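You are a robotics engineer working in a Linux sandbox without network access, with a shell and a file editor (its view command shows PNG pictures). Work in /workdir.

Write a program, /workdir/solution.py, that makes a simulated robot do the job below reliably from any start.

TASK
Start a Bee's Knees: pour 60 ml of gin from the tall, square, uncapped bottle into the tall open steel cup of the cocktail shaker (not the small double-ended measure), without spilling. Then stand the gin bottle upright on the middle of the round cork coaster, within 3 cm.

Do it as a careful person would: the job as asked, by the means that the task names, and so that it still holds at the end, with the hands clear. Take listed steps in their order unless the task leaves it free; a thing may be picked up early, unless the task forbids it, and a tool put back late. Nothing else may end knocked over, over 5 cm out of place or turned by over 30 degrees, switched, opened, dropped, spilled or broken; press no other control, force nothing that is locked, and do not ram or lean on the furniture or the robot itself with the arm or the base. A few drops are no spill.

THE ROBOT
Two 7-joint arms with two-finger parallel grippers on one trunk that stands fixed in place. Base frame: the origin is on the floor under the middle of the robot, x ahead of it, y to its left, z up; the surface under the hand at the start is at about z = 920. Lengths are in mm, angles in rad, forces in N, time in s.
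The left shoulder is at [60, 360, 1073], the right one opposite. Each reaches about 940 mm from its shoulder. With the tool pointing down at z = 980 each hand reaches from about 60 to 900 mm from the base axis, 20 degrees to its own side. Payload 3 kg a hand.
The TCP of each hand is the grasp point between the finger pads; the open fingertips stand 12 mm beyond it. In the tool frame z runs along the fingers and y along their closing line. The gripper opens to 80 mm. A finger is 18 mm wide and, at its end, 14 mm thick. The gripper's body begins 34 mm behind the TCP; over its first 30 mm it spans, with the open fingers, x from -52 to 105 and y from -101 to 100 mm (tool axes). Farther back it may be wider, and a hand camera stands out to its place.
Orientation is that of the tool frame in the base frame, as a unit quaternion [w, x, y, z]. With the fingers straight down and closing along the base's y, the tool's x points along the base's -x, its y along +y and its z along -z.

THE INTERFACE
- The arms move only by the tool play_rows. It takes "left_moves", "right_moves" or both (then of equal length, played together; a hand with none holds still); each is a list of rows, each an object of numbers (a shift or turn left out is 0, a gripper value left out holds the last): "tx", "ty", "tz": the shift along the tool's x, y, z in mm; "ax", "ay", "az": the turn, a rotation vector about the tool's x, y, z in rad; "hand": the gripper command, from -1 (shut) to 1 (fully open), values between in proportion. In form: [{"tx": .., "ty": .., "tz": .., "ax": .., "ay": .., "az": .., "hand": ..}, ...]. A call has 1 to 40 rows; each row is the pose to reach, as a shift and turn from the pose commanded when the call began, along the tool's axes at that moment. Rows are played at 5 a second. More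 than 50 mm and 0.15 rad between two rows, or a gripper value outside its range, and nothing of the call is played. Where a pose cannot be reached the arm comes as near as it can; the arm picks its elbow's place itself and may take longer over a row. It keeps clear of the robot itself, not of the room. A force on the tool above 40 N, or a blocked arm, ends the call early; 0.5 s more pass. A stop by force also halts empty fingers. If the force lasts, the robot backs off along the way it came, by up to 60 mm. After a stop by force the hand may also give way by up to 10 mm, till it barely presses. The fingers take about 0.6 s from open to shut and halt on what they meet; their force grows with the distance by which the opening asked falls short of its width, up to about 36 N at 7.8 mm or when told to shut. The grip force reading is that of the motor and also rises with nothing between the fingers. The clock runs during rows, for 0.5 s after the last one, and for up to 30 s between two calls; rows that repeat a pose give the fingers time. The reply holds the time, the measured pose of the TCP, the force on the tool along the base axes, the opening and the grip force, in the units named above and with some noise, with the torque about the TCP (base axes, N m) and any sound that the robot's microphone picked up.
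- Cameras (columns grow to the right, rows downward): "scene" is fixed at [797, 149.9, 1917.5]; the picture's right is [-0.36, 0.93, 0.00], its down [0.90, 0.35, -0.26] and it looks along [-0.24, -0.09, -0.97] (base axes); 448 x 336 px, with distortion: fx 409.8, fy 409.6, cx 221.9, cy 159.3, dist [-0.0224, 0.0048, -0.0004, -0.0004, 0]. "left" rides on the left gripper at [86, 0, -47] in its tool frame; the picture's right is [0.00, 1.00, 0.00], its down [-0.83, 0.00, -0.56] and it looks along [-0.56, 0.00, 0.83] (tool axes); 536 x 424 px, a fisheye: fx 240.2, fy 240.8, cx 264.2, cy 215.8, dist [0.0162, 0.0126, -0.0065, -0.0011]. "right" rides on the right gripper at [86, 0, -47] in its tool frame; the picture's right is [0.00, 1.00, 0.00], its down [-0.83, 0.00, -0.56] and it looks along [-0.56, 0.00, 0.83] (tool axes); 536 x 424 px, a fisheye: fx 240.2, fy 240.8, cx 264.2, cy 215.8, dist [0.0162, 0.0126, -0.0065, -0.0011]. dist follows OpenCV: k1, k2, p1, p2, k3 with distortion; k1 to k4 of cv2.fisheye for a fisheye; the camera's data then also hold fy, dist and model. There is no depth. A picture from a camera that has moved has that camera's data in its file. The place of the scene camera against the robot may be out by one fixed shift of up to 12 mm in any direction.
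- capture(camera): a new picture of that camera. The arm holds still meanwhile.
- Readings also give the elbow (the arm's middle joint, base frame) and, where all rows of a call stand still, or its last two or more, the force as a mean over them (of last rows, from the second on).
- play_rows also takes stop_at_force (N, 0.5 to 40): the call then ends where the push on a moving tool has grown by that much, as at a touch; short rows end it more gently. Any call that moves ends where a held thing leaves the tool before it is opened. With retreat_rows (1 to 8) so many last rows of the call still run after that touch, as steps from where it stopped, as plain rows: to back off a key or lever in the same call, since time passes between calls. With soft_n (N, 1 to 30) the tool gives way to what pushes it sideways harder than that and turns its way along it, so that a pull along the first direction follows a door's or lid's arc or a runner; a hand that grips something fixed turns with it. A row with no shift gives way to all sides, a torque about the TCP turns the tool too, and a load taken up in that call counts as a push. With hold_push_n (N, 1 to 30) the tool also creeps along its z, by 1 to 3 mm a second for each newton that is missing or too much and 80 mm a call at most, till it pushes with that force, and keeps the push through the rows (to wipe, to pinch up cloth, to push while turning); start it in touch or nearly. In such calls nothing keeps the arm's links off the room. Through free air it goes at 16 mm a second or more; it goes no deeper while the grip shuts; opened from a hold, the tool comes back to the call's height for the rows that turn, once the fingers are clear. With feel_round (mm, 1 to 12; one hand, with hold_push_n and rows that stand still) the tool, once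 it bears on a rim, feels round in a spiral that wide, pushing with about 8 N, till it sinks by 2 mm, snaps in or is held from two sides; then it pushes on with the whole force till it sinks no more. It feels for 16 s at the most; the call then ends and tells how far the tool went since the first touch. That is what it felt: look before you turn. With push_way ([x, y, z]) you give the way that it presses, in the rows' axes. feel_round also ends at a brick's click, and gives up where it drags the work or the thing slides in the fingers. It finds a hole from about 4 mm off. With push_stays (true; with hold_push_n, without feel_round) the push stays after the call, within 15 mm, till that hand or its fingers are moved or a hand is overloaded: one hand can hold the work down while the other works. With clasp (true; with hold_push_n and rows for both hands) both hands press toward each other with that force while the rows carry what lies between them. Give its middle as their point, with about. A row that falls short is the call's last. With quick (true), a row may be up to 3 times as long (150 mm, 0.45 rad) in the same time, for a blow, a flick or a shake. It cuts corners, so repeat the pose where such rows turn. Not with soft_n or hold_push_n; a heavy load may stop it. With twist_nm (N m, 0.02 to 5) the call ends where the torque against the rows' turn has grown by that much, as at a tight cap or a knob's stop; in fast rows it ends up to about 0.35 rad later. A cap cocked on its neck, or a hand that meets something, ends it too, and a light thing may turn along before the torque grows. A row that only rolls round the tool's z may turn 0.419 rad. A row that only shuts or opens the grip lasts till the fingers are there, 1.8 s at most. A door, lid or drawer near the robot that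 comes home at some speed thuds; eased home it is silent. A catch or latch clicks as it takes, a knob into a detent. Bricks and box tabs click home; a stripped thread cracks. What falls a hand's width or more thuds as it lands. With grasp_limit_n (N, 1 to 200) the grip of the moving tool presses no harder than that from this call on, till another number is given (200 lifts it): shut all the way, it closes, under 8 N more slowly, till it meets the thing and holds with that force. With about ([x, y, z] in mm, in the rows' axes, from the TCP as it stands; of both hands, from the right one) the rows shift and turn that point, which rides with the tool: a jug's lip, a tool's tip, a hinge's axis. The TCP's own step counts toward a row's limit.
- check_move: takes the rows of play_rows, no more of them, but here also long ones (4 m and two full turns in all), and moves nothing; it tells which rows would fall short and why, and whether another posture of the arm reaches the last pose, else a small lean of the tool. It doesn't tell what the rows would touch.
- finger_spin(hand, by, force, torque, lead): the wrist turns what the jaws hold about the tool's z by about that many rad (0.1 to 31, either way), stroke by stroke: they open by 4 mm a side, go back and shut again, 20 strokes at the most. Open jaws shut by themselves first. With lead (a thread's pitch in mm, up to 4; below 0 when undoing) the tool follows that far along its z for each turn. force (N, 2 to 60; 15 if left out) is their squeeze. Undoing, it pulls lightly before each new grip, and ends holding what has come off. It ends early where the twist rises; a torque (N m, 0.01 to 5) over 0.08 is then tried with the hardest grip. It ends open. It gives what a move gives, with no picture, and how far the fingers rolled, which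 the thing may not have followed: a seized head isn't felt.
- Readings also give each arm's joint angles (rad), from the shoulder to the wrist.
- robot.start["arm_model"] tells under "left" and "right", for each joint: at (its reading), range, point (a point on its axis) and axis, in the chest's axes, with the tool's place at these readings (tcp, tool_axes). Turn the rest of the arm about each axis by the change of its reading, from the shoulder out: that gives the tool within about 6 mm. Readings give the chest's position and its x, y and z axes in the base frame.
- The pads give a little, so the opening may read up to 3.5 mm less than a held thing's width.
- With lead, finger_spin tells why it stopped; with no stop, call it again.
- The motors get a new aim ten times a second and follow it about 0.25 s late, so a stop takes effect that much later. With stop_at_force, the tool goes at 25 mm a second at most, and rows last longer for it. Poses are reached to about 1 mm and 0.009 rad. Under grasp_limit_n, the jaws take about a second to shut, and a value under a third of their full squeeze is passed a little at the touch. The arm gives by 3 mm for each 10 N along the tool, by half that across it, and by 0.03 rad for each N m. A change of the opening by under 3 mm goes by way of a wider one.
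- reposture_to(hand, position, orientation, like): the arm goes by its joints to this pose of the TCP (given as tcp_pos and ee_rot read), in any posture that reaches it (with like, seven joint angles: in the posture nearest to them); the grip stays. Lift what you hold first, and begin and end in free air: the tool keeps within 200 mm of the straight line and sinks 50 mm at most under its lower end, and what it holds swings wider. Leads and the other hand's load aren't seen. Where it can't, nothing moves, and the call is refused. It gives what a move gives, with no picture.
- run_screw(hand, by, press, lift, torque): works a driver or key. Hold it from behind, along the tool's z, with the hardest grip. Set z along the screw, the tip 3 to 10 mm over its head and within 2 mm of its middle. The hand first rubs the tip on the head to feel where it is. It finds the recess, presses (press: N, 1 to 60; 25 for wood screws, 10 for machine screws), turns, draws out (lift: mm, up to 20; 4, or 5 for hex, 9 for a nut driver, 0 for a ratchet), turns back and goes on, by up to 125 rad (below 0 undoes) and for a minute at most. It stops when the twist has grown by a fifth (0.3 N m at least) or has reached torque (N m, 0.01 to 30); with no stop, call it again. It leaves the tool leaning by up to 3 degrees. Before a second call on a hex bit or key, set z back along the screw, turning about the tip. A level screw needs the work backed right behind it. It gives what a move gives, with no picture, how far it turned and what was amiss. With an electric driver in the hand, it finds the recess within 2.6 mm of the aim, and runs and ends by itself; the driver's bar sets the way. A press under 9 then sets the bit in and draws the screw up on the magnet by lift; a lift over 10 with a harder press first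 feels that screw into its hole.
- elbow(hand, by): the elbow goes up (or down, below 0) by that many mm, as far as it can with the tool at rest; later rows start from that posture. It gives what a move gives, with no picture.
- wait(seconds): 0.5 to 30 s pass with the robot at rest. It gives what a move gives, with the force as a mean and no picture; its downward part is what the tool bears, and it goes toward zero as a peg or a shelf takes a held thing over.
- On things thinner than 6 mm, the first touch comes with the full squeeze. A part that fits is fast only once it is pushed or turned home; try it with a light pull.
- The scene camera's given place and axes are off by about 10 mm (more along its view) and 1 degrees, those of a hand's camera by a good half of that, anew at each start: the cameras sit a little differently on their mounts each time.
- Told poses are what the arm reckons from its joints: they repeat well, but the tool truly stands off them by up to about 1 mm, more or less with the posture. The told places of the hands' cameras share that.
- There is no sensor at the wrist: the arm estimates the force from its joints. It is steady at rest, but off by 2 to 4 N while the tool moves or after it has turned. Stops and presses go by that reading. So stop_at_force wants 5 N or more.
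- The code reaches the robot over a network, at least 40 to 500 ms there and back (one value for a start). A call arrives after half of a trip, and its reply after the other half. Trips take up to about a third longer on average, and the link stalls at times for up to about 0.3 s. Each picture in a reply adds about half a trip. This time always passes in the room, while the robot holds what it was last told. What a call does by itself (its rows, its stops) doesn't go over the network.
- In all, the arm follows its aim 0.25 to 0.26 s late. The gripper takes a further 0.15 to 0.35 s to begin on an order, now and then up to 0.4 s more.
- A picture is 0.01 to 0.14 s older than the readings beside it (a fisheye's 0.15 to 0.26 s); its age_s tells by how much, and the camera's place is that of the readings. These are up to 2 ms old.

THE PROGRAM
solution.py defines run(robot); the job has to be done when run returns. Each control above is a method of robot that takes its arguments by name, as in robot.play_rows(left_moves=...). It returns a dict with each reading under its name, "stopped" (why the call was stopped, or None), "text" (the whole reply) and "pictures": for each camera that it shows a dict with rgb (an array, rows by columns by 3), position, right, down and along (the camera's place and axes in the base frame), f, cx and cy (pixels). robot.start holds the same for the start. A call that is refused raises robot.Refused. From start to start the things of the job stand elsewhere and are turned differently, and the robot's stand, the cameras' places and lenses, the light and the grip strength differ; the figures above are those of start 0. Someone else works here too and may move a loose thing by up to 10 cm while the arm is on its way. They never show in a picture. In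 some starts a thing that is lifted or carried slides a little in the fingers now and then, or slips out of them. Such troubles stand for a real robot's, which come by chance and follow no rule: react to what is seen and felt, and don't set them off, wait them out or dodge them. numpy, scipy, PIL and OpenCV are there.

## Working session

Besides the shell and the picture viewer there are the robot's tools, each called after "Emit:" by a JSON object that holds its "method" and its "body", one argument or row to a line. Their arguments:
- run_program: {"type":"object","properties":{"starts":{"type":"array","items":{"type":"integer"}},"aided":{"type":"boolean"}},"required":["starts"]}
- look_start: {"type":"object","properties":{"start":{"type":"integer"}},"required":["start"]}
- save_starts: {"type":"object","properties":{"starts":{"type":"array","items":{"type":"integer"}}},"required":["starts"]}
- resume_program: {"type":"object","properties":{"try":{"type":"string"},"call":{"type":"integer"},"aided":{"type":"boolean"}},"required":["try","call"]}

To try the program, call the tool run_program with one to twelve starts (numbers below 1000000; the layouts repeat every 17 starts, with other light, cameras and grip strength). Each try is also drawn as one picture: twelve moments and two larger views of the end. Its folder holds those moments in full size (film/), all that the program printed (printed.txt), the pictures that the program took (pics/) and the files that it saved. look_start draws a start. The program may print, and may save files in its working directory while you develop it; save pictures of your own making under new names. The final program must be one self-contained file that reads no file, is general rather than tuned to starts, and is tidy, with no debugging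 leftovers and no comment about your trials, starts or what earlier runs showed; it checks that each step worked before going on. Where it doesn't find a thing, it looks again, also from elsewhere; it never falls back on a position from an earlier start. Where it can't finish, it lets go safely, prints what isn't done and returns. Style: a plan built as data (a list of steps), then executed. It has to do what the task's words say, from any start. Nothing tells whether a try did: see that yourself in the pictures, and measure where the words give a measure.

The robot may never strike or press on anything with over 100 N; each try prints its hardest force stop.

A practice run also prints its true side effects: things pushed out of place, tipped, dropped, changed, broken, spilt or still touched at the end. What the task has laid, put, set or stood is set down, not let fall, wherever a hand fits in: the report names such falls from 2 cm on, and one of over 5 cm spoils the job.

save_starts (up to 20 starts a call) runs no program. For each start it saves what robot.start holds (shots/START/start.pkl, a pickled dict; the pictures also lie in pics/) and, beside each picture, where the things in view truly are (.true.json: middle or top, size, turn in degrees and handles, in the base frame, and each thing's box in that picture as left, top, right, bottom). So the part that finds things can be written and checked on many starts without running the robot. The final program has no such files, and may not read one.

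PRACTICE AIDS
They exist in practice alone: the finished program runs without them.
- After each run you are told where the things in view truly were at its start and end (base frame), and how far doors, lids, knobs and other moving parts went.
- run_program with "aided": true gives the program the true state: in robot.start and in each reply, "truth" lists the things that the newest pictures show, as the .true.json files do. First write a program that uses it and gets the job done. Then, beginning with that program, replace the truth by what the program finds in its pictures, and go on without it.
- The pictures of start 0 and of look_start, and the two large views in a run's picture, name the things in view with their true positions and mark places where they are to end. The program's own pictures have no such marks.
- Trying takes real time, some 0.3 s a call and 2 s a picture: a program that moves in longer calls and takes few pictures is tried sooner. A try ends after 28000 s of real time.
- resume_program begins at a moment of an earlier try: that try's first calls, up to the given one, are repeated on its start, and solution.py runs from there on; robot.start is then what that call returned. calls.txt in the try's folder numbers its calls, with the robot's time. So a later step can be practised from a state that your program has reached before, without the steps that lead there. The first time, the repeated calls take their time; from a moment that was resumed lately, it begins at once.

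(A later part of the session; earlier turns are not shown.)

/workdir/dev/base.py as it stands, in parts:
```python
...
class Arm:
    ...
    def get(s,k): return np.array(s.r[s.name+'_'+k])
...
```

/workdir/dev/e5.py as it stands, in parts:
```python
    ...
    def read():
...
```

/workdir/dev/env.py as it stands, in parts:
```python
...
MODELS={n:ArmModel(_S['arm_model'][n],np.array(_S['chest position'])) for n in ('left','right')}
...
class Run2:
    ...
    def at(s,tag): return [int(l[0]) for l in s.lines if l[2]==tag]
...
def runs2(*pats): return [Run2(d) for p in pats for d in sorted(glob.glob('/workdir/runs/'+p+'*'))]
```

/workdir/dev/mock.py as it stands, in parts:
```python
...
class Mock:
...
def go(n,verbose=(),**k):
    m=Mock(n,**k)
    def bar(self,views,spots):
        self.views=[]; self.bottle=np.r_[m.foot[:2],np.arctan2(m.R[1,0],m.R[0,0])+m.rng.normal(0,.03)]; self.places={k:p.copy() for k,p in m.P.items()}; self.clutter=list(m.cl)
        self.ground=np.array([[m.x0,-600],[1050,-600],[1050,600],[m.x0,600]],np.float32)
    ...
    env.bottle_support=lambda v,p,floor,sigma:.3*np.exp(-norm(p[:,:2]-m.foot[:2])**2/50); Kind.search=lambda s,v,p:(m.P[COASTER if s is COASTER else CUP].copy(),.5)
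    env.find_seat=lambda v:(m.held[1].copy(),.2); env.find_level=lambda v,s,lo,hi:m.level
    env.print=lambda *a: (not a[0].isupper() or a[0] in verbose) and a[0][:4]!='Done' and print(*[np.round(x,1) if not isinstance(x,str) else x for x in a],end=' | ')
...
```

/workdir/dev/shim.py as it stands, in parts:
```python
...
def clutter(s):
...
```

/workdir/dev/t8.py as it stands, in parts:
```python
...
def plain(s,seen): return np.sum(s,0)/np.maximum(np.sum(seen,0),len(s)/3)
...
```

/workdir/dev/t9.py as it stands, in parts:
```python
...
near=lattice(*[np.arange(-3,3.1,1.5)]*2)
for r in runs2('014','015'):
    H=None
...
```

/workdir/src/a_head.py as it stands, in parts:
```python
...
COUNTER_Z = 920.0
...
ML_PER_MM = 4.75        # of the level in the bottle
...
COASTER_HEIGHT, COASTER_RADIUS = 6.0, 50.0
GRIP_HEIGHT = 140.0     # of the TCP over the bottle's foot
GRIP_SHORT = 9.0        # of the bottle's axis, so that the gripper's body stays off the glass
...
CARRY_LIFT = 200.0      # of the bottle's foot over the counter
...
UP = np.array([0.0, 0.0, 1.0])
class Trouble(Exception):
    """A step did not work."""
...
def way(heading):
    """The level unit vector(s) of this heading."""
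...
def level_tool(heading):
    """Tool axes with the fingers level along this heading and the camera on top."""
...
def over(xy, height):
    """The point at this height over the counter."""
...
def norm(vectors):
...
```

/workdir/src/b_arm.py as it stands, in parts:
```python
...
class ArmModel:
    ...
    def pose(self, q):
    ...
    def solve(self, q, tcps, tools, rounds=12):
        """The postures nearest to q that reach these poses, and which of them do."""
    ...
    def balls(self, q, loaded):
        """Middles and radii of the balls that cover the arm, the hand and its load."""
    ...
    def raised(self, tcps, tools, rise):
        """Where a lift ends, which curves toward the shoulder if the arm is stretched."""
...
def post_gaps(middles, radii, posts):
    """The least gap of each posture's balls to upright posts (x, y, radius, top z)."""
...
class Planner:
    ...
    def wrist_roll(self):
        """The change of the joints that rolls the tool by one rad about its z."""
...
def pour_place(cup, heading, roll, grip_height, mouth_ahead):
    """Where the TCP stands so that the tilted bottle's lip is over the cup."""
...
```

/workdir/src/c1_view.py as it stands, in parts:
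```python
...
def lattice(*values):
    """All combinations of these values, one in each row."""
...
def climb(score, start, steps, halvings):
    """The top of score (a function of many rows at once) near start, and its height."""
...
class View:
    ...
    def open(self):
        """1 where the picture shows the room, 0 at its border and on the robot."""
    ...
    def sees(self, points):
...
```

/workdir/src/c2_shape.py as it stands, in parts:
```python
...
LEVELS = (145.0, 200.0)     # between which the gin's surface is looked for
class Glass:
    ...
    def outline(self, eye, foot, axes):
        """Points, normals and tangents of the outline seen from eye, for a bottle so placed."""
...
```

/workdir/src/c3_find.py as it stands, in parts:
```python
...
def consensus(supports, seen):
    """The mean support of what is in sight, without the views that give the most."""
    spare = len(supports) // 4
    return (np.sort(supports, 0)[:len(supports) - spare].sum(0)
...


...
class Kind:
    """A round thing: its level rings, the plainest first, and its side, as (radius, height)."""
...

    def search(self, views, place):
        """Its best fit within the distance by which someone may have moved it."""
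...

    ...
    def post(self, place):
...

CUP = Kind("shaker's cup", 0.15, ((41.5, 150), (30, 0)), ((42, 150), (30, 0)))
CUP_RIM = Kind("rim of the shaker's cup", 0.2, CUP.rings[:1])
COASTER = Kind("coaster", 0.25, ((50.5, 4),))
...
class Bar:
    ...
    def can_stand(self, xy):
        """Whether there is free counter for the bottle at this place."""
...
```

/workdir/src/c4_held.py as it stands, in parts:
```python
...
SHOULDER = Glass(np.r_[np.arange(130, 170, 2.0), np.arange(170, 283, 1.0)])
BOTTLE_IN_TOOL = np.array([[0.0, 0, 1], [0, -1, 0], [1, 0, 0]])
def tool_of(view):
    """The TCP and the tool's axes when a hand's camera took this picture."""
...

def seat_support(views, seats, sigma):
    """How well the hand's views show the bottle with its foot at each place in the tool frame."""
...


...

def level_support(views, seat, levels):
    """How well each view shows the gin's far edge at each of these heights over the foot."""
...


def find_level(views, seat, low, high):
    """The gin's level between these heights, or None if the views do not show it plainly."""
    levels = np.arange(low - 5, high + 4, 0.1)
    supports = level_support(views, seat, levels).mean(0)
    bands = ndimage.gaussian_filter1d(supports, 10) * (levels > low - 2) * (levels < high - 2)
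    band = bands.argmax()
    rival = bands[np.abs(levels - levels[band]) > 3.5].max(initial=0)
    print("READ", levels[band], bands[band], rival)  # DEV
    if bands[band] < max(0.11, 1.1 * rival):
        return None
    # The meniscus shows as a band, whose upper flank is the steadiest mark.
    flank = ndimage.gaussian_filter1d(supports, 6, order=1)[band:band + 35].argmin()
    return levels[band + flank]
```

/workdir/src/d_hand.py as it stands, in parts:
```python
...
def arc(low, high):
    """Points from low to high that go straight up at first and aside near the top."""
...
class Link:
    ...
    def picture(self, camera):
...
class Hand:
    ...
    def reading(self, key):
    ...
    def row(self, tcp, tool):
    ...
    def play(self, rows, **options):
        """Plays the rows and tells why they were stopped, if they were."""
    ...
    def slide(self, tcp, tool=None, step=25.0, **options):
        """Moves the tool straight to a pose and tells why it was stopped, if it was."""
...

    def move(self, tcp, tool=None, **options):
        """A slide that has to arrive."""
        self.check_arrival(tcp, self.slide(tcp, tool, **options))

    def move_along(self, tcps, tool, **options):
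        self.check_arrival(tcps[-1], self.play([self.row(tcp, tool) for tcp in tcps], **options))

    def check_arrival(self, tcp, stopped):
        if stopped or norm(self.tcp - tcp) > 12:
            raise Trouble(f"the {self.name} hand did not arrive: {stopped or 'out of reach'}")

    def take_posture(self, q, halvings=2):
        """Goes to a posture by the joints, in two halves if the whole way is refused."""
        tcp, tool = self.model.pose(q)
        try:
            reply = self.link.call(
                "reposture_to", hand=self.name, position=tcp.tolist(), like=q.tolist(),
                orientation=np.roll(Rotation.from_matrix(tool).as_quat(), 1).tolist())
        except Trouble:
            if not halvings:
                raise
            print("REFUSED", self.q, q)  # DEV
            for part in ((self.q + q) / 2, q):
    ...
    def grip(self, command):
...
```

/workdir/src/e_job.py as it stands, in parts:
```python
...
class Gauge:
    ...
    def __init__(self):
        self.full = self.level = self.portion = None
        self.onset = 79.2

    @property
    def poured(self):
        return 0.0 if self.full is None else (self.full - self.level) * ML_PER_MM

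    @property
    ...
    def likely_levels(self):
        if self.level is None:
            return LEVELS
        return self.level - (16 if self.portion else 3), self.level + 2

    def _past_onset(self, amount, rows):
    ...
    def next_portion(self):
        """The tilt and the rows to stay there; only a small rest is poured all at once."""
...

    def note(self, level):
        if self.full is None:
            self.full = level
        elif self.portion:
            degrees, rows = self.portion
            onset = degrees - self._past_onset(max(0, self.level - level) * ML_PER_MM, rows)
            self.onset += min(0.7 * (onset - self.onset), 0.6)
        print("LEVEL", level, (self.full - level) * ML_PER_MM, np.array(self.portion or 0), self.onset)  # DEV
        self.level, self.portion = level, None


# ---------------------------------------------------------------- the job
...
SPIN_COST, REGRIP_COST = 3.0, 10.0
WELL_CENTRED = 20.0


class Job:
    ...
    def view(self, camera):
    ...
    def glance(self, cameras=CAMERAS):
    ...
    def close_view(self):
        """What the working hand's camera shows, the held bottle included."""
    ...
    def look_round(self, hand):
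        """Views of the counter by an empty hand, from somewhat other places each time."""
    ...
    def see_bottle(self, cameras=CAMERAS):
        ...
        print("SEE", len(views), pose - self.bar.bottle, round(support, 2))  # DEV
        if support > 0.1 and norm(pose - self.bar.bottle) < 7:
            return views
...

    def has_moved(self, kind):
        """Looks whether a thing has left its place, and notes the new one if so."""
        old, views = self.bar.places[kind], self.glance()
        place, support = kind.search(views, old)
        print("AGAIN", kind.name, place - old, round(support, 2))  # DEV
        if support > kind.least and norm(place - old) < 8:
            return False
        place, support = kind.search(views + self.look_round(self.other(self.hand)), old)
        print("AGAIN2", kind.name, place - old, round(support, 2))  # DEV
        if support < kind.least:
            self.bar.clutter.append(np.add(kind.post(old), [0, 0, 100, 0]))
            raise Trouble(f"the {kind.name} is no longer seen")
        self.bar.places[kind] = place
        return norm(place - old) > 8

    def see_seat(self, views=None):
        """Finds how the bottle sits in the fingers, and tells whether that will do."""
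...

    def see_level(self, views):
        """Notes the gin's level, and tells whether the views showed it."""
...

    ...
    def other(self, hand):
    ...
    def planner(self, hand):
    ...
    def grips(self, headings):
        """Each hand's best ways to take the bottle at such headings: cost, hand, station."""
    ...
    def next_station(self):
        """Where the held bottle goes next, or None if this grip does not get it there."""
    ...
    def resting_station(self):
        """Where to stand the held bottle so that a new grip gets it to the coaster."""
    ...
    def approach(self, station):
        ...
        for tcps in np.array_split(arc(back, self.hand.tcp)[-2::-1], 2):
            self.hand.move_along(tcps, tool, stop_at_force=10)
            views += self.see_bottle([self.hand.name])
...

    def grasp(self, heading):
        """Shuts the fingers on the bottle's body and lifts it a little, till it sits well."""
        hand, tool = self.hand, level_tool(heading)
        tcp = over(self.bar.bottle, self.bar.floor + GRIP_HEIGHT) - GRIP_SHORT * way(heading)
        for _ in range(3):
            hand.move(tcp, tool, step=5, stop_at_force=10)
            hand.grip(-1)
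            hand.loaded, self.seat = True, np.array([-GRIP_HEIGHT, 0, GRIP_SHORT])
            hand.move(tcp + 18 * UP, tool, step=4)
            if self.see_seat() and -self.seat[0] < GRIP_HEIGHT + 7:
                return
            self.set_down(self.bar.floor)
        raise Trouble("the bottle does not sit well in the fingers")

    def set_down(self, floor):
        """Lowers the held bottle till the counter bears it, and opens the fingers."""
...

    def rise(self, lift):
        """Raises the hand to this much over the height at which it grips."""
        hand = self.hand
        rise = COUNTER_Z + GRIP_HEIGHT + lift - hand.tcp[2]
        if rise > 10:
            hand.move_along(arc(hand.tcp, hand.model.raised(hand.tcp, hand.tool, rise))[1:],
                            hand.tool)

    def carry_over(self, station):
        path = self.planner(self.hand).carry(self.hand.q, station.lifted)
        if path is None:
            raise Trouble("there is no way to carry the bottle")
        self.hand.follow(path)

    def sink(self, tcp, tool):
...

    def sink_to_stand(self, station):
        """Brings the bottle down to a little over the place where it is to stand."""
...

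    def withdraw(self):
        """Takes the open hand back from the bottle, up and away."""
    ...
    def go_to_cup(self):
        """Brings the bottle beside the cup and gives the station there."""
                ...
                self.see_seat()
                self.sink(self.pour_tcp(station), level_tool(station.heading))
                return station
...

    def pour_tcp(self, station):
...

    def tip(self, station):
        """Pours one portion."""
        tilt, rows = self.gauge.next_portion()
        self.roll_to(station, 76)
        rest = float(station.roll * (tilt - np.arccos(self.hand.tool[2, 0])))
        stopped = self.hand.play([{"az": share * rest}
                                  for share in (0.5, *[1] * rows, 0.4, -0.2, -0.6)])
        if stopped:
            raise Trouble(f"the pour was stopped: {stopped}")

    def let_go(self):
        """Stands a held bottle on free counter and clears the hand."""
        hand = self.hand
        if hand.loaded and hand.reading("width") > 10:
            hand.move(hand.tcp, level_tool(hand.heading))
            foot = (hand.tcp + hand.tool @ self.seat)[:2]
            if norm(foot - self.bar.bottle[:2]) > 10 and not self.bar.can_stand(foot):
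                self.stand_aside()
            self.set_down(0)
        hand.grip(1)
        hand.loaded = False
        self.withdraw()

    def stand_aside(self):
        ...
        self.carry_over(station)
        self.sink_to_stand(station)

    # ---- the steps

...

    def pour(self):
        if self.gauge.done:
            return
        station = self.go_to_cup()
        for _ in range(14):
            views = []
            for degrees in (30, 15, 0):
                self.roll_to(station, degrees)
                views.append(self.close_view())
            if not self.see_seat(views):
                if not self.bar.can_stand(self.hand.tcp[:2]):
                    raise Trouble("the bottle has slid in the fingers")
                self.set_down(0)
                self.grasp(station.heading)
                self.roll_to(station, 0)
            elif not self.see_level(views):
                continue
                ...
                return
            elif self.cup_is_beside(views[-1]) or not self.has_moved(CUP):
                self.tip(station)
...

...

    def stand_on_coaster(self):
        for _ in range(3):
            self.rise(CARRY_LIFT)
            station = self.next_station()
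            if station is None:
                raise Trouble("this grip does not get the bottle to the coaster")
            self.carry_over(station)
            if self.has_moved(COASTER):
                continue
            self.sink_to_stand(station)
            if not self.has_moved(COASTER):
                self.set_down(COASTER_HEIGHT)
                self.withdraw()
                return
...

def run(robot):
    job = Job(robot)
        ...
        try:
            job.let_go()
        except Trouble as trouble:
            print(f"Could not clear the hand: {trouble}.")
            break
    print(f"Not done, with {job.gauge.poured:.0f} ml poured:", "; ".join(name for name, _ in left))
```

```bash
cd /workdir/dev; sed -i "s/runs2('014','015')/runs2('015')/" t9.py; python t9.py
```

```text
bottle3 [0.11 0.13 0.13 0.13 0.16 0.16 0.16 0.16 0.18 0.18 0.18 0.18] null 50/90/95/99/100 [0.   0.04 0.06 0.09 0.1 ]
bottle1 [0.11 0.12 0.13 0.14 0.14 0.15 0.15 0.17 0.17 0.18 0.18 0.19] null 50/90/95/99/100 [0.02 0.06 0.08 0.13 0.16]
shaker's cup [0.13 0.14 0.15 0.15 0.16 0.17 0.18 0.19 0.21 0.21 0.23 0.23] null 50/90/95/99/100 [0.02 0.07 0.1  0.14 0.2 ]
rim of the shaker's cup [0.21 0.22 0.24 0.28 0.29 0.4  0.45 0.49 0.49 0.5  0.5  0.5 ] null 50/90/95/99/100 [0.04 0.12 0.15 0.19 0.23]
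coaster [0.13 0.29 0.41 0.42 0.44 0.54 0.54 0.55 0.57 0.59 0.59 0.62] null 50/90/95/99/100 [0.01 0.13 0.18 0.27 0.34]
```

```bash
cd /workdir/dev; cat > t11.py <<'E'
from env import *
for r in runs2('012','014','015'):
    for i in r.at('TOUCH'):
        n,kw,R=r.log[i]; h=[k for k in kw if 'moves' in k][0][:-6]; P=r.log[i-1][2]; N=r.log[i+1][2]
        print(r.name[4:],i,'z',R[h+'_tcp_pos'][2],'next',N[h+'_tcp_pos'][2],'Fz before',P.get(h+'_force',[0]*3)[2],'after',R[h+'_force'][2],'next',N[h+'_force'][2],N[h+'_width'],[(t.get('foot_top_z'),t['centre'][2],t.get('tilt')) for t in R['truth'] if t['name']=='gin bottle'],[l for l in R['text'].split('\n') if 'hardest' in l])
E
python t11.py
```

```text
start39 69 z 1059.8 next 1058.4 Fz before -14.1 after -10.5 next 0.4 80.1 [([920.0, 1224.0], 1072.0, 0)] []
start39 83 z 1054.7 next 1054.7 Fz before 0 after -9.3 next 0.7 80.1 [([920.0, 1224.0], 1072.0, 0)] []
start39 97 z 1067.9 next 1068.0 Fz before 0 after -10.0 next -2.6 80.1 [([920.0, 1224.0], 1072.0, 0)] []
start39 111 z 1073.8 next 1073.9 Fz before 0 after -9.7 next -0.7 80.1 [([920.0, 1224.0], 1072.0, 0)] []
start39 125 z 1081.4 next 1081.3 Fz before 0 after -9.8 next 1.5 80.1 [([920.0, 1224.0], 1072.0, 0)] []
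start39 188 z 1061.0 next 1061.2 Fz before -13.9 after -8.2 next 0.0 80.1 [([920.0, 1224.0], 1072.0, 0)] []
start63 104 z 1060.3 next 1060.3 Fz before -12.3 after -11.4 next -0.2 80.0 [([920.0, 1224.0], 1072.0, 0)] []
start63 181 z 1066.1 next 1065.2 Fz before 0 after -8.4 next 1.5 80.0 [([926.0, 1230.0], 1078.0, 0)] []
start38 110 z 1084.4 next 1084.3 Fz before -14.9 after -9.7 next -9.7 74.8 [([920.0, 1226.0], 1073.0, 2)] []
start38 111 z 1084.3 next 1084.4 Fz before -9.7 after -9.7 next -1.0 79.9 [([920.0, 1226.0], 1073.0, 2)] []
start38 173 z 1072.4 next 1072.2 Fz before 0 after -2.1 next 0.0 79.9 [([920.0, 1224.0], 1072.0, 0)] []
start38 180 z 1081.6 next 1081.6 Fz before 0 after -7.1 next 0.3 79.9 [([920.0, 1225.0], 1072.0, 1)] []
start38 213 z 1060.2 next 1060.3 Fz before -13.8 after -10.4 next 0.1 79.9 [([920.0, 1224.0], 1072.0, 0)] []
start38 303 z 1065.0 next 1064.8 Fz before -11.2 after -10.9 next -0.3 79.9 [([920.0, 1224.0], 1072.0, 0)] []
start38 397 z 1066.2 next 1066.2 Fz before -11.3 after -13.4 next -2.0 79.9 [([920.0, 1225.0], 1072.0, 0)] []
start38 464 z 1078.3 next 1078.3 Fz before 0 after 0.4 next 0.1 79.9 [([920.0, 1224.0], 1072.0, 0)] []
start38 471 z 1071.2 next 1071.0 Fz before 0 after -1.2 next 1.4 79.9 [([920.0, 1224.0], 1072.0, 0)] []
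start38 504 z 1064.2 next 1064.2 Fz before -13.4 after -10.7 next 0.2 79.9 [([920.0, 1225.0], 1072.0, 1)] []
start38 597 z 1085.8 next 1085.8 Fz before -12.2 after -9.6 next 1.9 79.9 [([920.0, 1225.0], 1072.0, 1)] []
start38 695 z 1073.4 next 1073.7 Fz before 0 after -9.1 next -0.2 79.9 [([926.0, 1230.0], 1078.0, 0)] []
start40 144 z 1092.0 next 1093.3 Fz before -12.5 after -10.2 next -0.1 79.9 [([919.0, 1227.0], 1073.0, 3)] []
start40 221 z 1066.4 next 1066.8 Fz before 0 after -6.9 next 0.6 79.9 [([926.0, 1230.0], 1078.0, 0)] []
start51 120 z 1081.0 next 1080.9 Fz before 0 after 0.1 next 0.3 80.1 [([920.0, 1224.0], 1072.0, 0)] []
start51 157 z 1077.9 next 1076.7 Fz before -13.6 after -9.5 next -1.2 80.1 [([920.0, 1225.0], 1072.0, 1)] []
start51 197 z 1072.7 next 1071.5 Fz before -13.7 after -10.0 next -0.9 80.1 [([920.0, 1224.0], 1072.0, 0)] []
start51 249 z 1082.4 next 1082.1 Fz before 0 after -9.9 next -6.4 74.9 [([926.0, 1231.0], 1078.0, 1)] []
start51 250 z 1082.1 next 1081.3 Fz before -9.9 after -6.4 next 0.3 80.1 [([926.0, 1231.0], 1078.0, 1)] []
start52 128 z 1065.7 next 1065.8 Fz before 0 after -10.9 next 1.0 80.0 [([926.0, 1230.0], 1078.0, 0)] []
start53 183 z 1066.8 next 1065.7 Fz before 0 after -8.1 next 0.6 79.9 [([926.0, 1230.0], 1078.0, 0)] []
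start59 122 z 1119.4 next 1116.4 Fz before 2.5 after -0.9 next -0.5 78.4 [([920.0, 1225.0], 1072.0, 1)] ['stops so far: 1, the hardest at 40 N']
start59 123 z 1116.4 next 1113.5 Fz before -0.9 after -0.5 next -1.2 78.4 [([920.0, 1225.0], 1072.0, 1)] ['stops so far: 1, the hardest at 40 N']
start59 124 z 1113.5 next 1113.0 Fz before -0.5 after -1.2 next -0.9 78.4 [([920.0, 1225.0], 1072.0, 1)] ['stops so far: 1, the hardest at 40 N']
start59 125 z 1113.0 next 1113.2 Fz before -1.2 after -0.9 next 1.7 78.4 [([920.0, 1225.0], 1072.0, 1)] ['stops so far: 1, the hardest at 40 N']
start59 263 z 1122.1 next 1122.1 Fz before -8.8 after -8.2 next -5.4 74.2 [([920.0, 1224.0], 1072.0, 0)] ['stops so far: 1, the hardest at 40 N']
start59 264 z 1122.1 next 1121.0 Fz before -8.2 after -5.4 next 2.0 80.0 [([920.0, 1224.0], 1072.0, 0)] ['stops so far: 1, the hardest at 40 N']
start61 188 z 1094.3 next 1094.5 Fz before 0 after -9.7 next -1.0 79.9 [([925.0, 1232.0], 1079.0, 2)] []
start64 122 z 1069.8 next 1069.9 Fz before 0 after -9.8 next 0.2 79.9 [([926.0, 1230.0], 1078.0, 0)] []
start66 189 z 1066.0 next 1065.9 Fz before 0 after -10.2 next -8.2 75.2 [([926.0, 1230.0], 1078.0, 0)] []
start66 190 z 1065.9 next 1066.0 Fz before -10.2 after -8.2 next 0.0 79.9 [([926.0, 1230.0], 1078.0, 0)] []
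start67 130 z 1068.1 next 1068.4 Fz before -12.9 after -9.2 next -9.3 74.9 [([920.0, 1226.0], 1073.0, 2)] []
start67 131 z 1068.4 next 1067.2 Fz before -9.2 after -9.3 next -0.5 80.1 [([920.0, 1226.0], 1073.0, 1)] []
start67 279 z 1066.1 next 1066.2 Fz before -13.1 after -9.4 next -8.1 74.9 [([920.0, 1226.0], 1073.0, 1)] []
start67 280 z 1066.2 next 1066.3 Fz before -9.4 after -8.1 next -1.4 80.1 [([920.0, 1226.0], 1073.0, 2)] []
start67 418 z 1076.6 next 1076.7 Fz before 0 after 1.1 next 0.3 80.1 [([920.0, 1224.0], 1072.0, 0)] []
start67 425 z 1079.9 next 1079.9 Fz before 0 after 0.7 next 0.6 80.1 [([920.0, 1224.0], 1072.0, 0)] []
```

```bash
cd /workdir; cp -r src dev/src_015; cat > dev/p1.py <<'E'
import re
def sub(f,*pairs):
    s=open(f).read()
    for a,b in pairs:
        assert s.count(a)==1,(s.count(a),a)
        s=s.replace(a,b)
    open(f,'w').write(s)
def fn(f,name,new,indent='    '):
    s=open(f).read(); m=re.search(r'^'+indent+r'def '+name+r'\(.*?(?=\n\n+(?:'+indent+r')?[^ \n]|\Z)',s,re.S|re.M); assert m,name
    s=s[:m.start()]+new.strip('\n')+s[m.end():] if new else s[:m.start()]+s[m.end()+2:]
    open(f,'w').write(s)
E
cat > dev/p2.py <<'E'
from p1 import *
J='/workdir/src/e_job.py'; H='/workdir/src/c4_held.py'; F='/workdir/src/c3_find.py'; D='/workdir/src/d_hand.py'
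s=open(H).read(); s=s[:s.index('def seat_support')]+'''def seat_support(view, seats, sigma):
    """How well the hand's view shows the bottle with its foot at each place in the tool frame."""
    tcp, tool = tool_of(view)
    middle = seats.mean(0)
    points, normals, tangents = SHOULDER.outline(view.position, tcp + tool @ middle,
                                                 tool @ BOTTLE_IN_TOOL)
    pixel = norm(points - view.position)[:, None] / view.picture["f"]
    weight = view.sees(points) * view.sees(points + 2 * tool[:, 0])
    points = points + ((seats - middle) @ tool.T)[:, None]
    profile = ((0.7, 0), (0.15, -1.5), (0.15, -3), (-1, (1.5 + 2 * sigma) * pixel))
    return sum(share * view.support(points + offset * normals, tangents, sigma)
               for share, offset in profile) @ weight / (30 + weight.sum())


def find_seat(view):
    """Where the held bottle's foot is in the tool frame, and how well the view shows that."""
    layers = [lattice([-height], (-1, 0, 1), GRIP_SHORT + np.arange(-7, 7.1))
              for height in np.arange(GRIP_HEIGHT - 12, GRIP_HEIGHT + 60)]
    rough = np.concatenate([seat_support(view, layer, 2.5) for layer in layers])
    return climb(partial(seat_support, view, sigma=1.0), np.vstack(layers)[rough.argmax()],
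                 (0.4, 0.4, 0.4), 2)


def has_slid(view, seat):
    """Whether the view shows the held bottle at another height than in this seat."""
    seen, support = find_seat(view)
    unmoved = seat_support(view, np.r_[seat[0], seen[1:]][None], 1.0)[0]
    print("SLID", seen - seat, round(support, 2), round(unmoved, 2))  # DEV
    return abs(seen[0] - seat[0]) > 2 and unmoved < support - 0.04


'''+s[s.index('def level_support'):s.index('def find_level')]+'''def find_level(views, seat, low, high):
    """The gin's level between these heights in the first view, or None if it is not plain.

    The other views are of the tilted bottle: they tell the gin from labels and reflections.
    """
    levels = np.arange(low - 5, high + 4, 0.1)
    supports = level_support(views, seat, levels)
    bands = ndimage.gaussian_filter1d(supports.mean(0), 10)
    bands *= (levels > low - 2) & (levels < high - 2)
    above = levels - levels[bands.argmax()]
    rival, near = bands[np.abs(above) > 3.5].max(), (above > -0.5) & (above < 3.5)
    print("READ", levels[bands.argmax()], bands.max(), rival, supports[0, near].max())  # DEV
    if min(bands.max(), supports[0, near].max()) < 0.11 or bands.max() < 1.1 * rival:
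        return None
    # The meniscus shows as a band, whose upper flank is the steadiest mark.
    return levels[near][ndimage.gaussian_filter1d(supports[0], 6, order=1)[near].argmin()]


'''
open(H,'w').write(s)
sub(F,('''    """The mean support of what is in sight, without the views that give the most."""
    spare = len(supports) // 4''','''    """The mean support of what is in sight; of many views, those that give most are left out."""
    spare = max(0, len(supports) - 7)'''),
('''    def search(self, views, place):''','''    def is_at(self, views, place):
        support = self.support(views, place + lattice(*[np.linspace(-3, 3, 5)] * 2)).max()
        print("AGAIN", self.name, len(views), round(support, 2))  # DEV
        return support > self.least

    def search(self, views, place):'''),
('''cup", 0.15,''','''cup", 0.11,'''))
fn(D,'move','''
    def move(self, tcp, tool=None, **options):
        """A slide that has to arrive."""
        self.reach(tcp, partial(self.slide, tcp, tool), options)
''')
fn(D,'move_along','''
    def move_along(self, tcps, tool, **options):
        def onward(**options):
            ahead = tcps[norm(tcps - self.tcp).argmin():]
            return self.play([self.row(tcp, tool) for tcp in ahead], **options)

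        self.reach(tcps[-1], onward, options)

    def reach(self, tcp, onward, options):
        """Goes onward to a place. A jolt stops a guarded move once; an obstacle does so again."""
        stopped = onward(**options)
        for _ in range(3 if "stop_at_force" in options else 0):
            stopped_at = self.tcp
            stopped = stopped and onward(**options)
            if norm(self.tcp - stopped_at) < 5:
                break
        self.check_arrival(tcp, stopped)
''')
sub(J,('''        self.full = self.level = self.portion = None
        self.onset = 79.2

    @property
    def poured(self):
        return 0.0 if self.full is None else (self.full - self.level) * ML_PER_MM
''','''        self.level = self.portion = None
        self.poured, self.onset = 0.0, 79.2
'''),
('''        if self.level is None:
            return LEVELS
        return self.level - (16 if self.portion else 3), self.level + 2
''','''        if self.level is None:
            return np.array(LEVELS)
        return self.level + np.array([-16, 2] if self.portion else [-5, 5])
'''),
('WELL_CENTRED = 20.0\n','WELL_CENTRED = 20.0\nLEAST_LOAD = 6.0        # N that the hand bears when the bottle is off the counter\n'),
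('support > 0.1 and norm(pose','support > 0.08 and norm(pose'),
)
fn(J,'note','''
    def note(self, level):
        if self.portion:
            degrees, rows = self.portion
            amount = (self.level - level) * ML_PER_MM
            onset = degrees - self._past_onset(max(0, amount), rows)
            self.onset += min(0.7 * (onset - self.onset), 0.4)
            self.poured += amount
        print("LEVEL", level, self.poured, np.array(self.portion or 0), self.onset)  # DEV
        self.level, self.portion = level, None
''')
fn(J,'has_moved','''
    def has_moved(self, kind):
        """Looks whether a thing has left its place, and notes the new one if so."""
        old, views = self.bar.places[kind], self.glance()
        if kind.is_at(views, old):
            return False
        place, support = kind.search(views + self.look_round(self.other(self.hand)), old)
        print("AGAIN2", kind.name, place - old, round(support, 2))  # DEV
        if support < kind.least:
            self.bar.clutter.append(np.add(kind.post(old), [0, 0, 100, 0]))
            raise Trouble(f"the {kind.name} is no longer seen")
        self.bar.places[kind] = place
        return norm(place - old) > 8
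''')
fn(J,'see_seat','''
    def see_seat(self, most_slide=0.0, view=None):
        """Finds how the bottle sits in the fingers, and tells whether that will do."""
        width = self.hand.reading("width")
        if width < 60:
            raise Trouble("the bottle is not in the fingers")
        seat, support = find_seat(view or self.close_view())
        print("SEAT", seat, round(support, 2), width, self.hand.reading("grip_force"))  # DEV
        if support > 0.12:
            self.seat = seat
        return support > 0.12 and width < 75.6 and self.slid < most_slide

    @property
    def slid(self):
        return -self.seat[0] - GRIP_HEIGHT

    @property
    def foot(self):
        """The held bottle's foot in the tool frame: in a slide it swings toward the palm."""
        return np.r_[self.seat[:2], max(self.seat[2] - 0.25 * max(self.slid, 0), 5)]

    @property
    def foot_height(self):
        return self.hand.tcp[2] + self.seat[0] - COUNTER_Z
''')
fn(J,'see_level','')
fn(J,'grasp','''
    def grasp(self, heading):
        """Shuts the fingers on the bottle's body and lifts it a little, till it sits well."""
        hand, tool = self.hand, level_tool(heading)
        for _ in range(3):
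            tcp = over(self.bar.bottle, self.bar.floor + GRIP_HEIGHT) - GRIP_SHORT * way(heading)
            hand.move(tcp, tool, step=5, stop_at_force=10)
            hand.grip(-1)
            hand.loaded, self.seat = True, np.array([-GRIP_HEIGHT, 0, GRIP_SHORT])
            hand.move(tcp + 18 * UP, tool, step=4)
            if self.see_seat(most_slide=7):
                return
            self.set_down(self.bar.floor)
        raise Trouble("the bottle does not sit well in the fingers")
''')
fn(J,'set_down','''
    def touch_down(self, floor):
        """Lowers the held bottle till it touches what is under it."""
        hand, touched_at = self.hand, np.inf
        for _ in range(6):
            clearance = self.foot_height - floor
            drop, step = (clearance - 14, 5) if clearance > 25 else (max(clearance, 0) + 6, 2)
            if hand.slide(hand.tcp - drop * UP, level_tool(hand.heading), step, stop_at_force=6):
                print("TOUCH", self.foot_height - floor)  # DEV
                if touched_at - self.foot_height < 1.5:
                    break
                touched_at = self.foot_height
        self.bar.bottle = np.r_[(hand.tcp + hand.tool @ self.foot)[:2], hand.heading]

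    def set_down(self, floor):
        self.touch_down(floor)
        self.hand.grip(1)
        self.hand.loaded = False
''')
fn(J,'rise','''
    def rise(self, lift):
        """Raises the hand to this much over the height at which it grips."""
        hand = self.hand
        tool, rise = hand.tool, COUNTER_Z + GRIP_HEIGHT + lift - hand.tcp[2]
        if rise < 10:
            return
        tcps = arc(hand.tcp, hand.model.raised(hand.tcp, tool, rise))[1:]
        if hand.loaded:
            hand.move_along(tcps[:4], tool)
            if hand.rest(0.5) < LEAST_LOAD or not self.see_seat(most_slide=35):
                raise Trouble("the bottle has slipped")
        hand.move_along(tcps, tool)
''')
fn(J,'sink','''
    def sink(self, station, clearance):
        """Brings the bottle's foot down to this much over its place at the station."""
        self.see_seat()
        tcp, tool = self.hand.model.pose(station.at)
        tcp = tcp + tool @ ([clearance - GRIP_HEIGHT, 0, GRIP_SHORT] - self.foot)
        self.hand.move_along(arc(tcp, self.hand.tcp)[-2::-1], tool, stop_at_force=10)
''')
fn(J,'sink_to_stand',''); fn(J,'pour_tcp',''); fn(J,'cup_is_beside','')
sub(J,('''                self.see_seat()
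                self.sink(self.pour_tcp(station), level_tool(station.heading))
''','''                self.sink(station, 0)
'''))
fn(J,'roll_to','''
    def roll_to(self, station, degrees, upright=None):
        """Tilts the bottle toward the cup by the wrist alone."""
        roll = station.roll * np.radians(degrees) * self.planner(self.hand).wrist_roll()
        self.hand.take_posture((station.at if upright is None else upright) + roll)

    def read_level(self, station):
        """Rests the bottle beside the cup and notes the gin's level; tells whether that worked."""
        can_rest = self.bar.can_stand(self.hand.model.pose(station.at)[0][:2])
        firmness = np.clip(1.6 * self.hand.reading("grip_force") - 25, 8, 14)
        if not self.see_seat(most_slide=firmness):
            if not can_rest:
                raise Trouble("the bottle has slid in the fingers")
            self.set_down(0)
            self.grasp(station.heading)
        if can_rest:
            self.touch_down(0)
        views = [self.close_view()]
        self.see_seat(view=views[0])
        seat_error = self.foot_height if can_rest else 0.0
        self.roll_to(station, 0)
        if self.hand.rest(0.5) < LEAST_LOAD:
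            return False
        for degrees in (15, 30):
            self.roll_to(station, degrees)
            views.append(self.close_view())
        self.roll_to(station, 0)
        level = find_level(views, self.seat, *self.gauge.likely_levels() - seat_error)
        if level is None or has_slid(views[-1], self.seat):
            return False
        self.gauge.note(level + seat_error)
        return True
''')
fn(J,'tip','''
    def tip(self, station):
        """Pours one portion."""
        tcp = pour_place(self.bar.places[CUP], station.heading, station.roll,
                         -self.seat[0], self.seat[2])
        q, reached = self.hand.model.solve(station.at[None], tcp[None],
                                           level_tool(station.heading)[None])
        if not reached[0]:
            raise Trouble("the place to pour from is out of reach")
        self.roll_to(station, 76, q[0])
        tilt, rows = self.gauge.next_portion()
        rest = float(station.roll * (tilt - np.arccos(self.hand.tool[2, 0])))
        stopped = self.hand.play([{"az": share * rest}
                                  for share in (0.5, *[1] * rows, 0.4, -0.2, -0.6)])
        self.roll_to(station, 0)
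        if stopped:
            raise Trouble(f"the pour was stopped: {stopped}")
''')
fn(J,'let_go','''
    def let_go(self):
        """Stands a held bottle on free counter and clears the hand."""
        hand = self.hand
        if hand.loaded and hand.reading("width") > 10:
            hand.move(hand.tcp, level_tool(hand.heading))
            if norm((hand.tcp + hand.tool @ self.foot)[:2] - self.bar.bottle[:2]) > 25:
                self.carry_aside()
            self.set_down(0)
        hand.grip(1)
        hand.loaded = False
        self.withdraw()
''')
fn(J,'stand_aside','''
    def carry_aside(self):
        self.rise(CARRY_LIFT)
        station = self.resting_station()
        self.carry_over(station)
        self.sink(station, 18)
''')
fn(J,'pour','''
    def pour(self):
        if self.gauge.done:
            return
        station = self.go_to_cup()
        for _ in range(14):
            if not self.read_level(station):
                continue
            if self.gauge.done:
                return
            if CUP_RIM.is_at([self.close_view()], self.bar.places[CUP]) or not self.has_moved(CUP):
                self.tip(station)
            else:
                station = self.go_to_cup()
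        raise Trouble("the amount could not be measured out")
''')
sub(J,('''            self.stand_aside()
            self.let_go()
''','''            self.carry_aside()
            self.set_down(0)
            self.withdraw()
'''),('''            self.sink_to_stand(station)
            if not self.has_moved(COASTER):
''','''            self.sink(station, 18)
            place, support = COASTER.search(self.glance(), self.bar.places[COASTER])
            print("UNDER", place - self.bar.places[COASTER], round(support, 2))  # DEV
            if support < 1.5 * COASTER.least or norm(place - self.bar.places[COASTER]) < 15:
'''))
E
cd dev; python p2.py; sed -n '/def rise/,/def go_to_cup/p' ../src/e_job.py
```

```text
    def rise(self, lift):
        """Raises the hand to this much over the height at which it grips."""
        hand = self.hand
        tool, rise = hand.tool, COUNTER_Z + GRIP_HEIGHT + lift - hand.tcp[2]
        if rise < 10:
            return
        tcps = arc(hand.tcp, hand.model.raised(hand.tcp, tool, rise))[1:]
        if hand.loaded:
            hand.move_along(tcps[:4], tool)
            if hand.rest(0.5) < LEAST_LOAD or not self.see_seat(most_slide=35):
                raise Trouble("the bottle has slipped")
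        hand.move_along(tcps, tool)

    def carry_over(self, station):
        path = self.planner(self.hand).carry(self.hand.q, station.lifted)
        if path is None:
            raise Trouble("there is no way to carry the bottle")
        self.hand.follow(path)

    def sink(self, station, clearance):
        """Brings the bottle's foot down to this much over its place at the station."""
        self.see_seat()
        tcp, tool = self.hand.model.pose(station.at)
        tcp = tcp + tool @ ([clearance - GRIP_HEIGHT, 0, GRIP_SHORT] - self.foot)
        self.hand.move_along(arc(tcp, self.hand.tcp)[-2::-1], tool, stop_at_force=10)

    def withdraw(self):
        """Takes the open hand back from the bottle, up and away."""
        hand = self.hand
        if self.low:
            ahead = (self.bar.bottle[:2] - hand.tcp[:2]) @ way(hand.heading)[:2]
            if ahead < STAND_OFF - 10:
                hand.slide(hand.tcp - (STAND_OFF + 5 - ahead) * way(hand.heading), step=8)
            self.rise(HOVER_LIFT)
            self.low = False
        self.travel(hand, PARK)

    def go_to_cup(self):
```

```bash
cd /workdir/dev; cat > p3.py <<'E'
from p1 import *
J='/workdir/src/e_job.py'
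fn(J,'rise','''
    def rise(self, lift, on_the_way=None):
        """Raises the hand to this much over the height at which it grips."""
        hand = self.hand
        tool, rise = hand.tool, COUNTER_Z + GRIP_HEIGHT + lift - hand.tcp[2]
        if rise > 10:
            tcps = arc(hand.tcp, hand.model.raised(hand.tcp, tool, rise))[1:]
            if on_the_way:
                hand.move_along(tcps[:4], tool)
                on_the_way()
            hand.move_along(tcps, tool)

    def check_hold(self):
        if self.hand.rest(0.5) < LEAST_LOAD or not self.see_seat(most_slide=35):
            raise Trouble("the bottle has slipped")

    def carry_onward(self, kind):
        """Carries the bottle over its station at a thing, wherever that now is, and gives it."""
        for _ in range(3):
            self.rise(CARRY_LIFT, on_the_way=self.check_hold)
            station = self.next_station()
            if station is None:
                raise Trouble(f"this grip does not get the bottle to the {kind.name}")
            print("STATION", np.degrees(station.heading), station.roll, station.cost, station.at)  # DEV
            self.carry_over(station)
            if not self.has_moved(kind):
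                return station
        raise Trouble(f"the {kind.name} does not stay in place")
''')
fn(J,'go_to_cup','''
    def go_to_cup(self):
        station = self.carry_onward(CUP)
        self.sink(station, 0)
        return station
''')
fn(J,'stand_on_coaster','''
    def stand_on_coaster(self):
        for _ in range(3):
            self.sink(self.carry_onward(COASTER), 18)
            place, support = COASTER.search(self.glance(), self.bar.places[COASTER])
            print("UNDER", place - self.bar.places[COASTER], round(support, 2))  # DEV
            if support < 1.5 * COASTER.least or norm(place - self.bar.places[COASTER]) < 15:
                self.set_down(COASTER_HEIGHT)
                self.withdraw()
                return
            self.bar.places[COASTER] = place
        raise Trouble("the coaster does not stay in place")
''')
sub(J,('''        self.rise(CARRY_LIFT)
        if self.next_station() is None:''','''        self.rise(CARRY_LIFT, on_the_way=self.check_hold)
        if self.next_station() is None:'''),
('''                touched_at = self.foot_height
''','''                touched_at = self.foot_height
        if np.isinf(touched_at):
            raise Trouble("nothing is felt under the bottle")
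'''),
('''        try:
            job.let_go()
        except Trouble as trouble:
            print(f"Could not clear the hand: {trouble}.")
            break
''','''        if not any(cleared(job) for _ in range(3)):
            break
'''),
('''def run(robot):''','''def cleared(job):
    try:
        job.let_go()
    except Trouble as trouble:
        print(f"Could not clear the hand: {trouble}.")
        return False
    return True


def run(robot):'''))
sub('mock.py',("env.find_seat=lambda","env.has_slid=lambda v,s:abs(s[0]-m.held[1][0])>2; Kind.is_at=lambda s,v,p:norm(m.P[COASTER if s is COASTER else CUP]-p)<8; env.find_seat=lambda"),("env.find_level=lambda v,s,lo,hi:m.level","env.find_level=lambda v,s,lo,hi:m.level if lo<m.level<hi else None"))
E
python p3.py; (python mock.py "slide=0" > m1.txt 2>&1 &  python mock.py "slide=.1,move='cup'" > m2.txt 2>&1; wait); cut -c1-330 m1.txt m2.txt
```

```text
0    ml 58 off 0 gap (29, 93) calls 176 6s
1    ml 58 off 0 gap (40, 51) calls 129 5s
2    ml 58 off 0 gap (31, 84) calls 174 5s
3    ml 58 off 0 gap (20, 38) calls 128 4s
4    ml 58 off 0 gap (40, 50) calls 129 4s
5    ml 58 off 0 gap (32, 50) calls 129 4s
6    ml 58 off 0 gap (40, 53) calls 129 3s
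7    ml 58 off 0 gap (35, 122) calls 127 3s
8    ml 58 off 0 gap (21, 92) calls 178 6s
9    ml 58 off 0 gap (40, 51) calls 129 3s
10    ml 58 off 0 gap (-6, 100) calls 177 5s
11    ml 58 off 0 gap (35, 118) calls 126 3s
12    ml 58 off 0 gap (7, 52) calls 182 22s
13    ml 58 off 0 gap (28, 39) calls 128 5s
14    ml 58 off 0 gap (40, 51) calls 129 5s
15    ml 58 off 0 gap (40, 96) calls 173 6s
16    ml 58 off 0 gap (16, 99) calls 174 6s
0 MOVE [715. 243.] |    ml 58 off 0 gap (11, 93) calls 197 6s
1 MOVE [ 372. -187.] |    ml 58 off 2 gap (36, 54) calls 132 5s
2 MOVE [839. 200.] |    ml 58 off 2 gap (31, 84) calls 242 5s
3 MOVE [ 376. -132.] |    ml 58 off 2 gap (20, 38) calls 154 5s
4 MOVE [ 531. -280.] |    ml 58 off 0 gap (18, 44) calls 192 5s
5 MOVE [506.   6.] |    ml 58 off 0 gap (40, 62) calls 139 4s
6 MOVE [919. 119.] |    ml 58 off 0 gap (38, 100) calls 201 3s
7 MOVE [884. 160.] |    ml 58 off 5 gap (40, 65) calls 214 3s
8 MOVE [ 621. -209.] |    ml 58 off 0 gap (39, 98) calls 194 6s
9 MOVE [780.  62.] |    ml 58 off 3 gap (40, 65) calls 166 3s
10 MOVE [925. 205.] |    ml 58 off 2 gap (3, 115) calls 190 5s
11 MOVE [800.  86.] |    ml 58 off 2 gap (39, 64) calls 273 4s
12 MOVE [764. -85.] | Could not stand the bottle on the coaster: this grip does not get the bottle to the coaster. | Could not stand the bottle on the coaster: this grip does not get the bottle to the coaster. | Could not stand the bottle on the coaster: this grip does not get the bottle to the coaster. | Could not stand the bot
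13 MOVE [523.  97.] |    ml 58 off 0 gap (28, 39) calls 187 5s
14 MOVE [448.  -2.] |    ml 58 off 2 gap (-21, 39) calls 139 5s
15 MOVE [ 663. -224.] |    ml 58 off 4 gap (40, 96) calls 197 5s
16 MOVE [936. 203.] |    ml 58 off 0 gap (16, 99) calls 301 6s
```

```bash
cd /workdir/dev; cat > t12.py <<'E'
from mock import *
old=Mock.set
def st(s,h,q):
    old(s,h,q); tcp,tool=MODELS[h].pose(q)
    c,r=MODELS[h].balls(q[None],bool(s.held and s.held[0]==h and s.w[h]>60))
    P=list(s.cl)+[CUP.post(s.P[CUP])]*int(tool[2,0]>.85)
    g=min((post_gaps(c[:,k:k+1],r[k:k+1],p)[0],k,j) for k in range(len(r)) for j,p in enumerate(P))
    if g[0]<10: print(s.calls,h,tcp.round(),np.round(g),P[g[2]])
Mock.set=st
go(10,verbose=('TAKE','STATION')); go(12,verbose=('TAKE','STATION'))
E
python t12.py | cut -c1-200 | head -40
```

```text
10 TAKE left -72.3 [ 2.3 11.8] | STATION -36.0 -1.0 1.1 [-0.4  1.   1.1  1.2  2.3  0.2  0. ] | 99 left [ 868.  104. 1083.] [10. 12.  2.] [ 615.  285.   26. 1037.]
99 left [ 868.  104. 1078.] [ 6. 12.  2.] [ 615.  285.   26. 1037.]
99 left [ 868.  104. 1074.] [ 3. 12.  2.] [ 615.  285.   26. 1037.]
100 left [ 868.  104. 1072.] [ 2. 12.  2.] [ 615.  285.   26. 1037.]
100 left [ 868.  104. 1070.] [ 1. 12.  2.] [ 615.  285.   26. 1037.]
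100 left [ 868.  104. 1069.] [-0. 12.  2.] [ 615.  285.   26. 1037.]
100 left [ 868.  104. 1067.] [-1. 12.  2.] [ 615.  285.   26. 1037.]
100 left [ 868.  104. 1065.] [-3. 12.  2.] [ 615.  285.   26. 1037.]
100 left [ 868.  104. 1063.] [-4. 12.  2.] [ 615.  285.   26. 1037.]
100 left [ 868.  104. 1061.] [-5. 12.  2.] [ 615.  285.   26. 1037.]
100 left [ 868.  104. 1059.] [-6. 12.  2.] [ 615.  285.   26. 1037.]
100 left [ 868.  104. 1060.] [-5. 12.  2.] [ 615.  285.   26. 1037.]
101 left [ 868.  104. 1059.] [-6. 12.  2.] [ 615.  285.   26. 1037.]
101 left [ 868.  104. 1060.] [-5. 12.  2.] [ 615.  285.   26. 1037.]
103 left [ 868.  104. 1060.] [-5. 12.  2.] [ 615.  285.   26. 1037.]
103 left [ 869.  104. 1071.] [ 2. 12.  2.] [ 615.  285.   26. 1037.]
103 left [ 869.  104. 1083.] [10. 12.  2.] [ 615.  285.   26. 1037.]
115 left [ 868.  105. 1083.] [10. 12.  2.] [ 615.  285.   26. 1037.]
115 left [ 868.  105. 1078.] [ 6. 12.  2.] [ 615.  285.   26. 1037.]
115 left [ 868.  105. 1074.] [ 3. 12.  2.] [ 615.  285.   26. 1037.]
116 left [ 868.  105. 1072.] [ 2. 12.  2.] [ 615.  285.   26. 1037.]
116 left [ 868.  105. 1070.] [ 1. 12.  2.] [ 615.  285.   26. 1037.]
116 left [ 868.  105. 1069.] [-1. 12.  2.] [ 615.  285.   26. 1037.]
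116 left [ 868.  105. 1067.] [-2. 12.  2.] [ 615.  285.   26. 1037.]
116 left [ 868.  105. 1065.] [-3. 12.  2.] [ 615.  285.   26. 1037.]
116 left [ 868.  105. 1063.] [-4. 12.  2.] [ 615.  285.   26. 1037.]
116 left [ 868.  105. 1061.] [-5. 12.  2.] [ 615.  285.   26. 1037.]
116 left [ 868.  105. 1059.] [-6. 12.  2.] [ 615.  285.   26. 1037.]
116 left [ 868.  105. 1060.] [-5. 12.  2.] [ 615.  285.   26. 1037.]
117 left [ 868.  105. 1059.] [-6. 12.  2.] [ 615.  285.   26. 1037.]
117 left [ 868.  105. 1060.] [-5. 12.  2.] [ 615.  285.   26. 1037.]
119 left [ 868.  105. 1060.] [-5. 12.  2.] [ 615.  285.   26. 1037.]
119 left [ 869.  105. 1071.] [ 1. 12.  2.] [ 615.  285.   26. 1037.]
119 left [ 869.  105. 1083.] [10. 12.  2.] [ 615.  285.   26. 1037.]
131 left [ 868.  105. 1083.] [10. 12.  2.] [ 615.  285.   26. 1037.]
131 left [ 868.  105. 1078.] [ 6. 12.  2.] [ 615.  285.   26. 1037.]
131 left [ 868.  105. 1074.] [ 3. 12.  2.] [ 615.  285.   26. 1037.]
132 left [ 868.  105. 1072.] [ 2. 12.  2.] [ 615.  285.   26. 1037.]
132 left [ 868.  105. 1070.] [ 1. 12.  2.] [ 615.  285.   26. 1037.]
132 left [ 868.  105. 1069.] [-1. 12.  2.] [ 615.  285.   26. 1037.]
```

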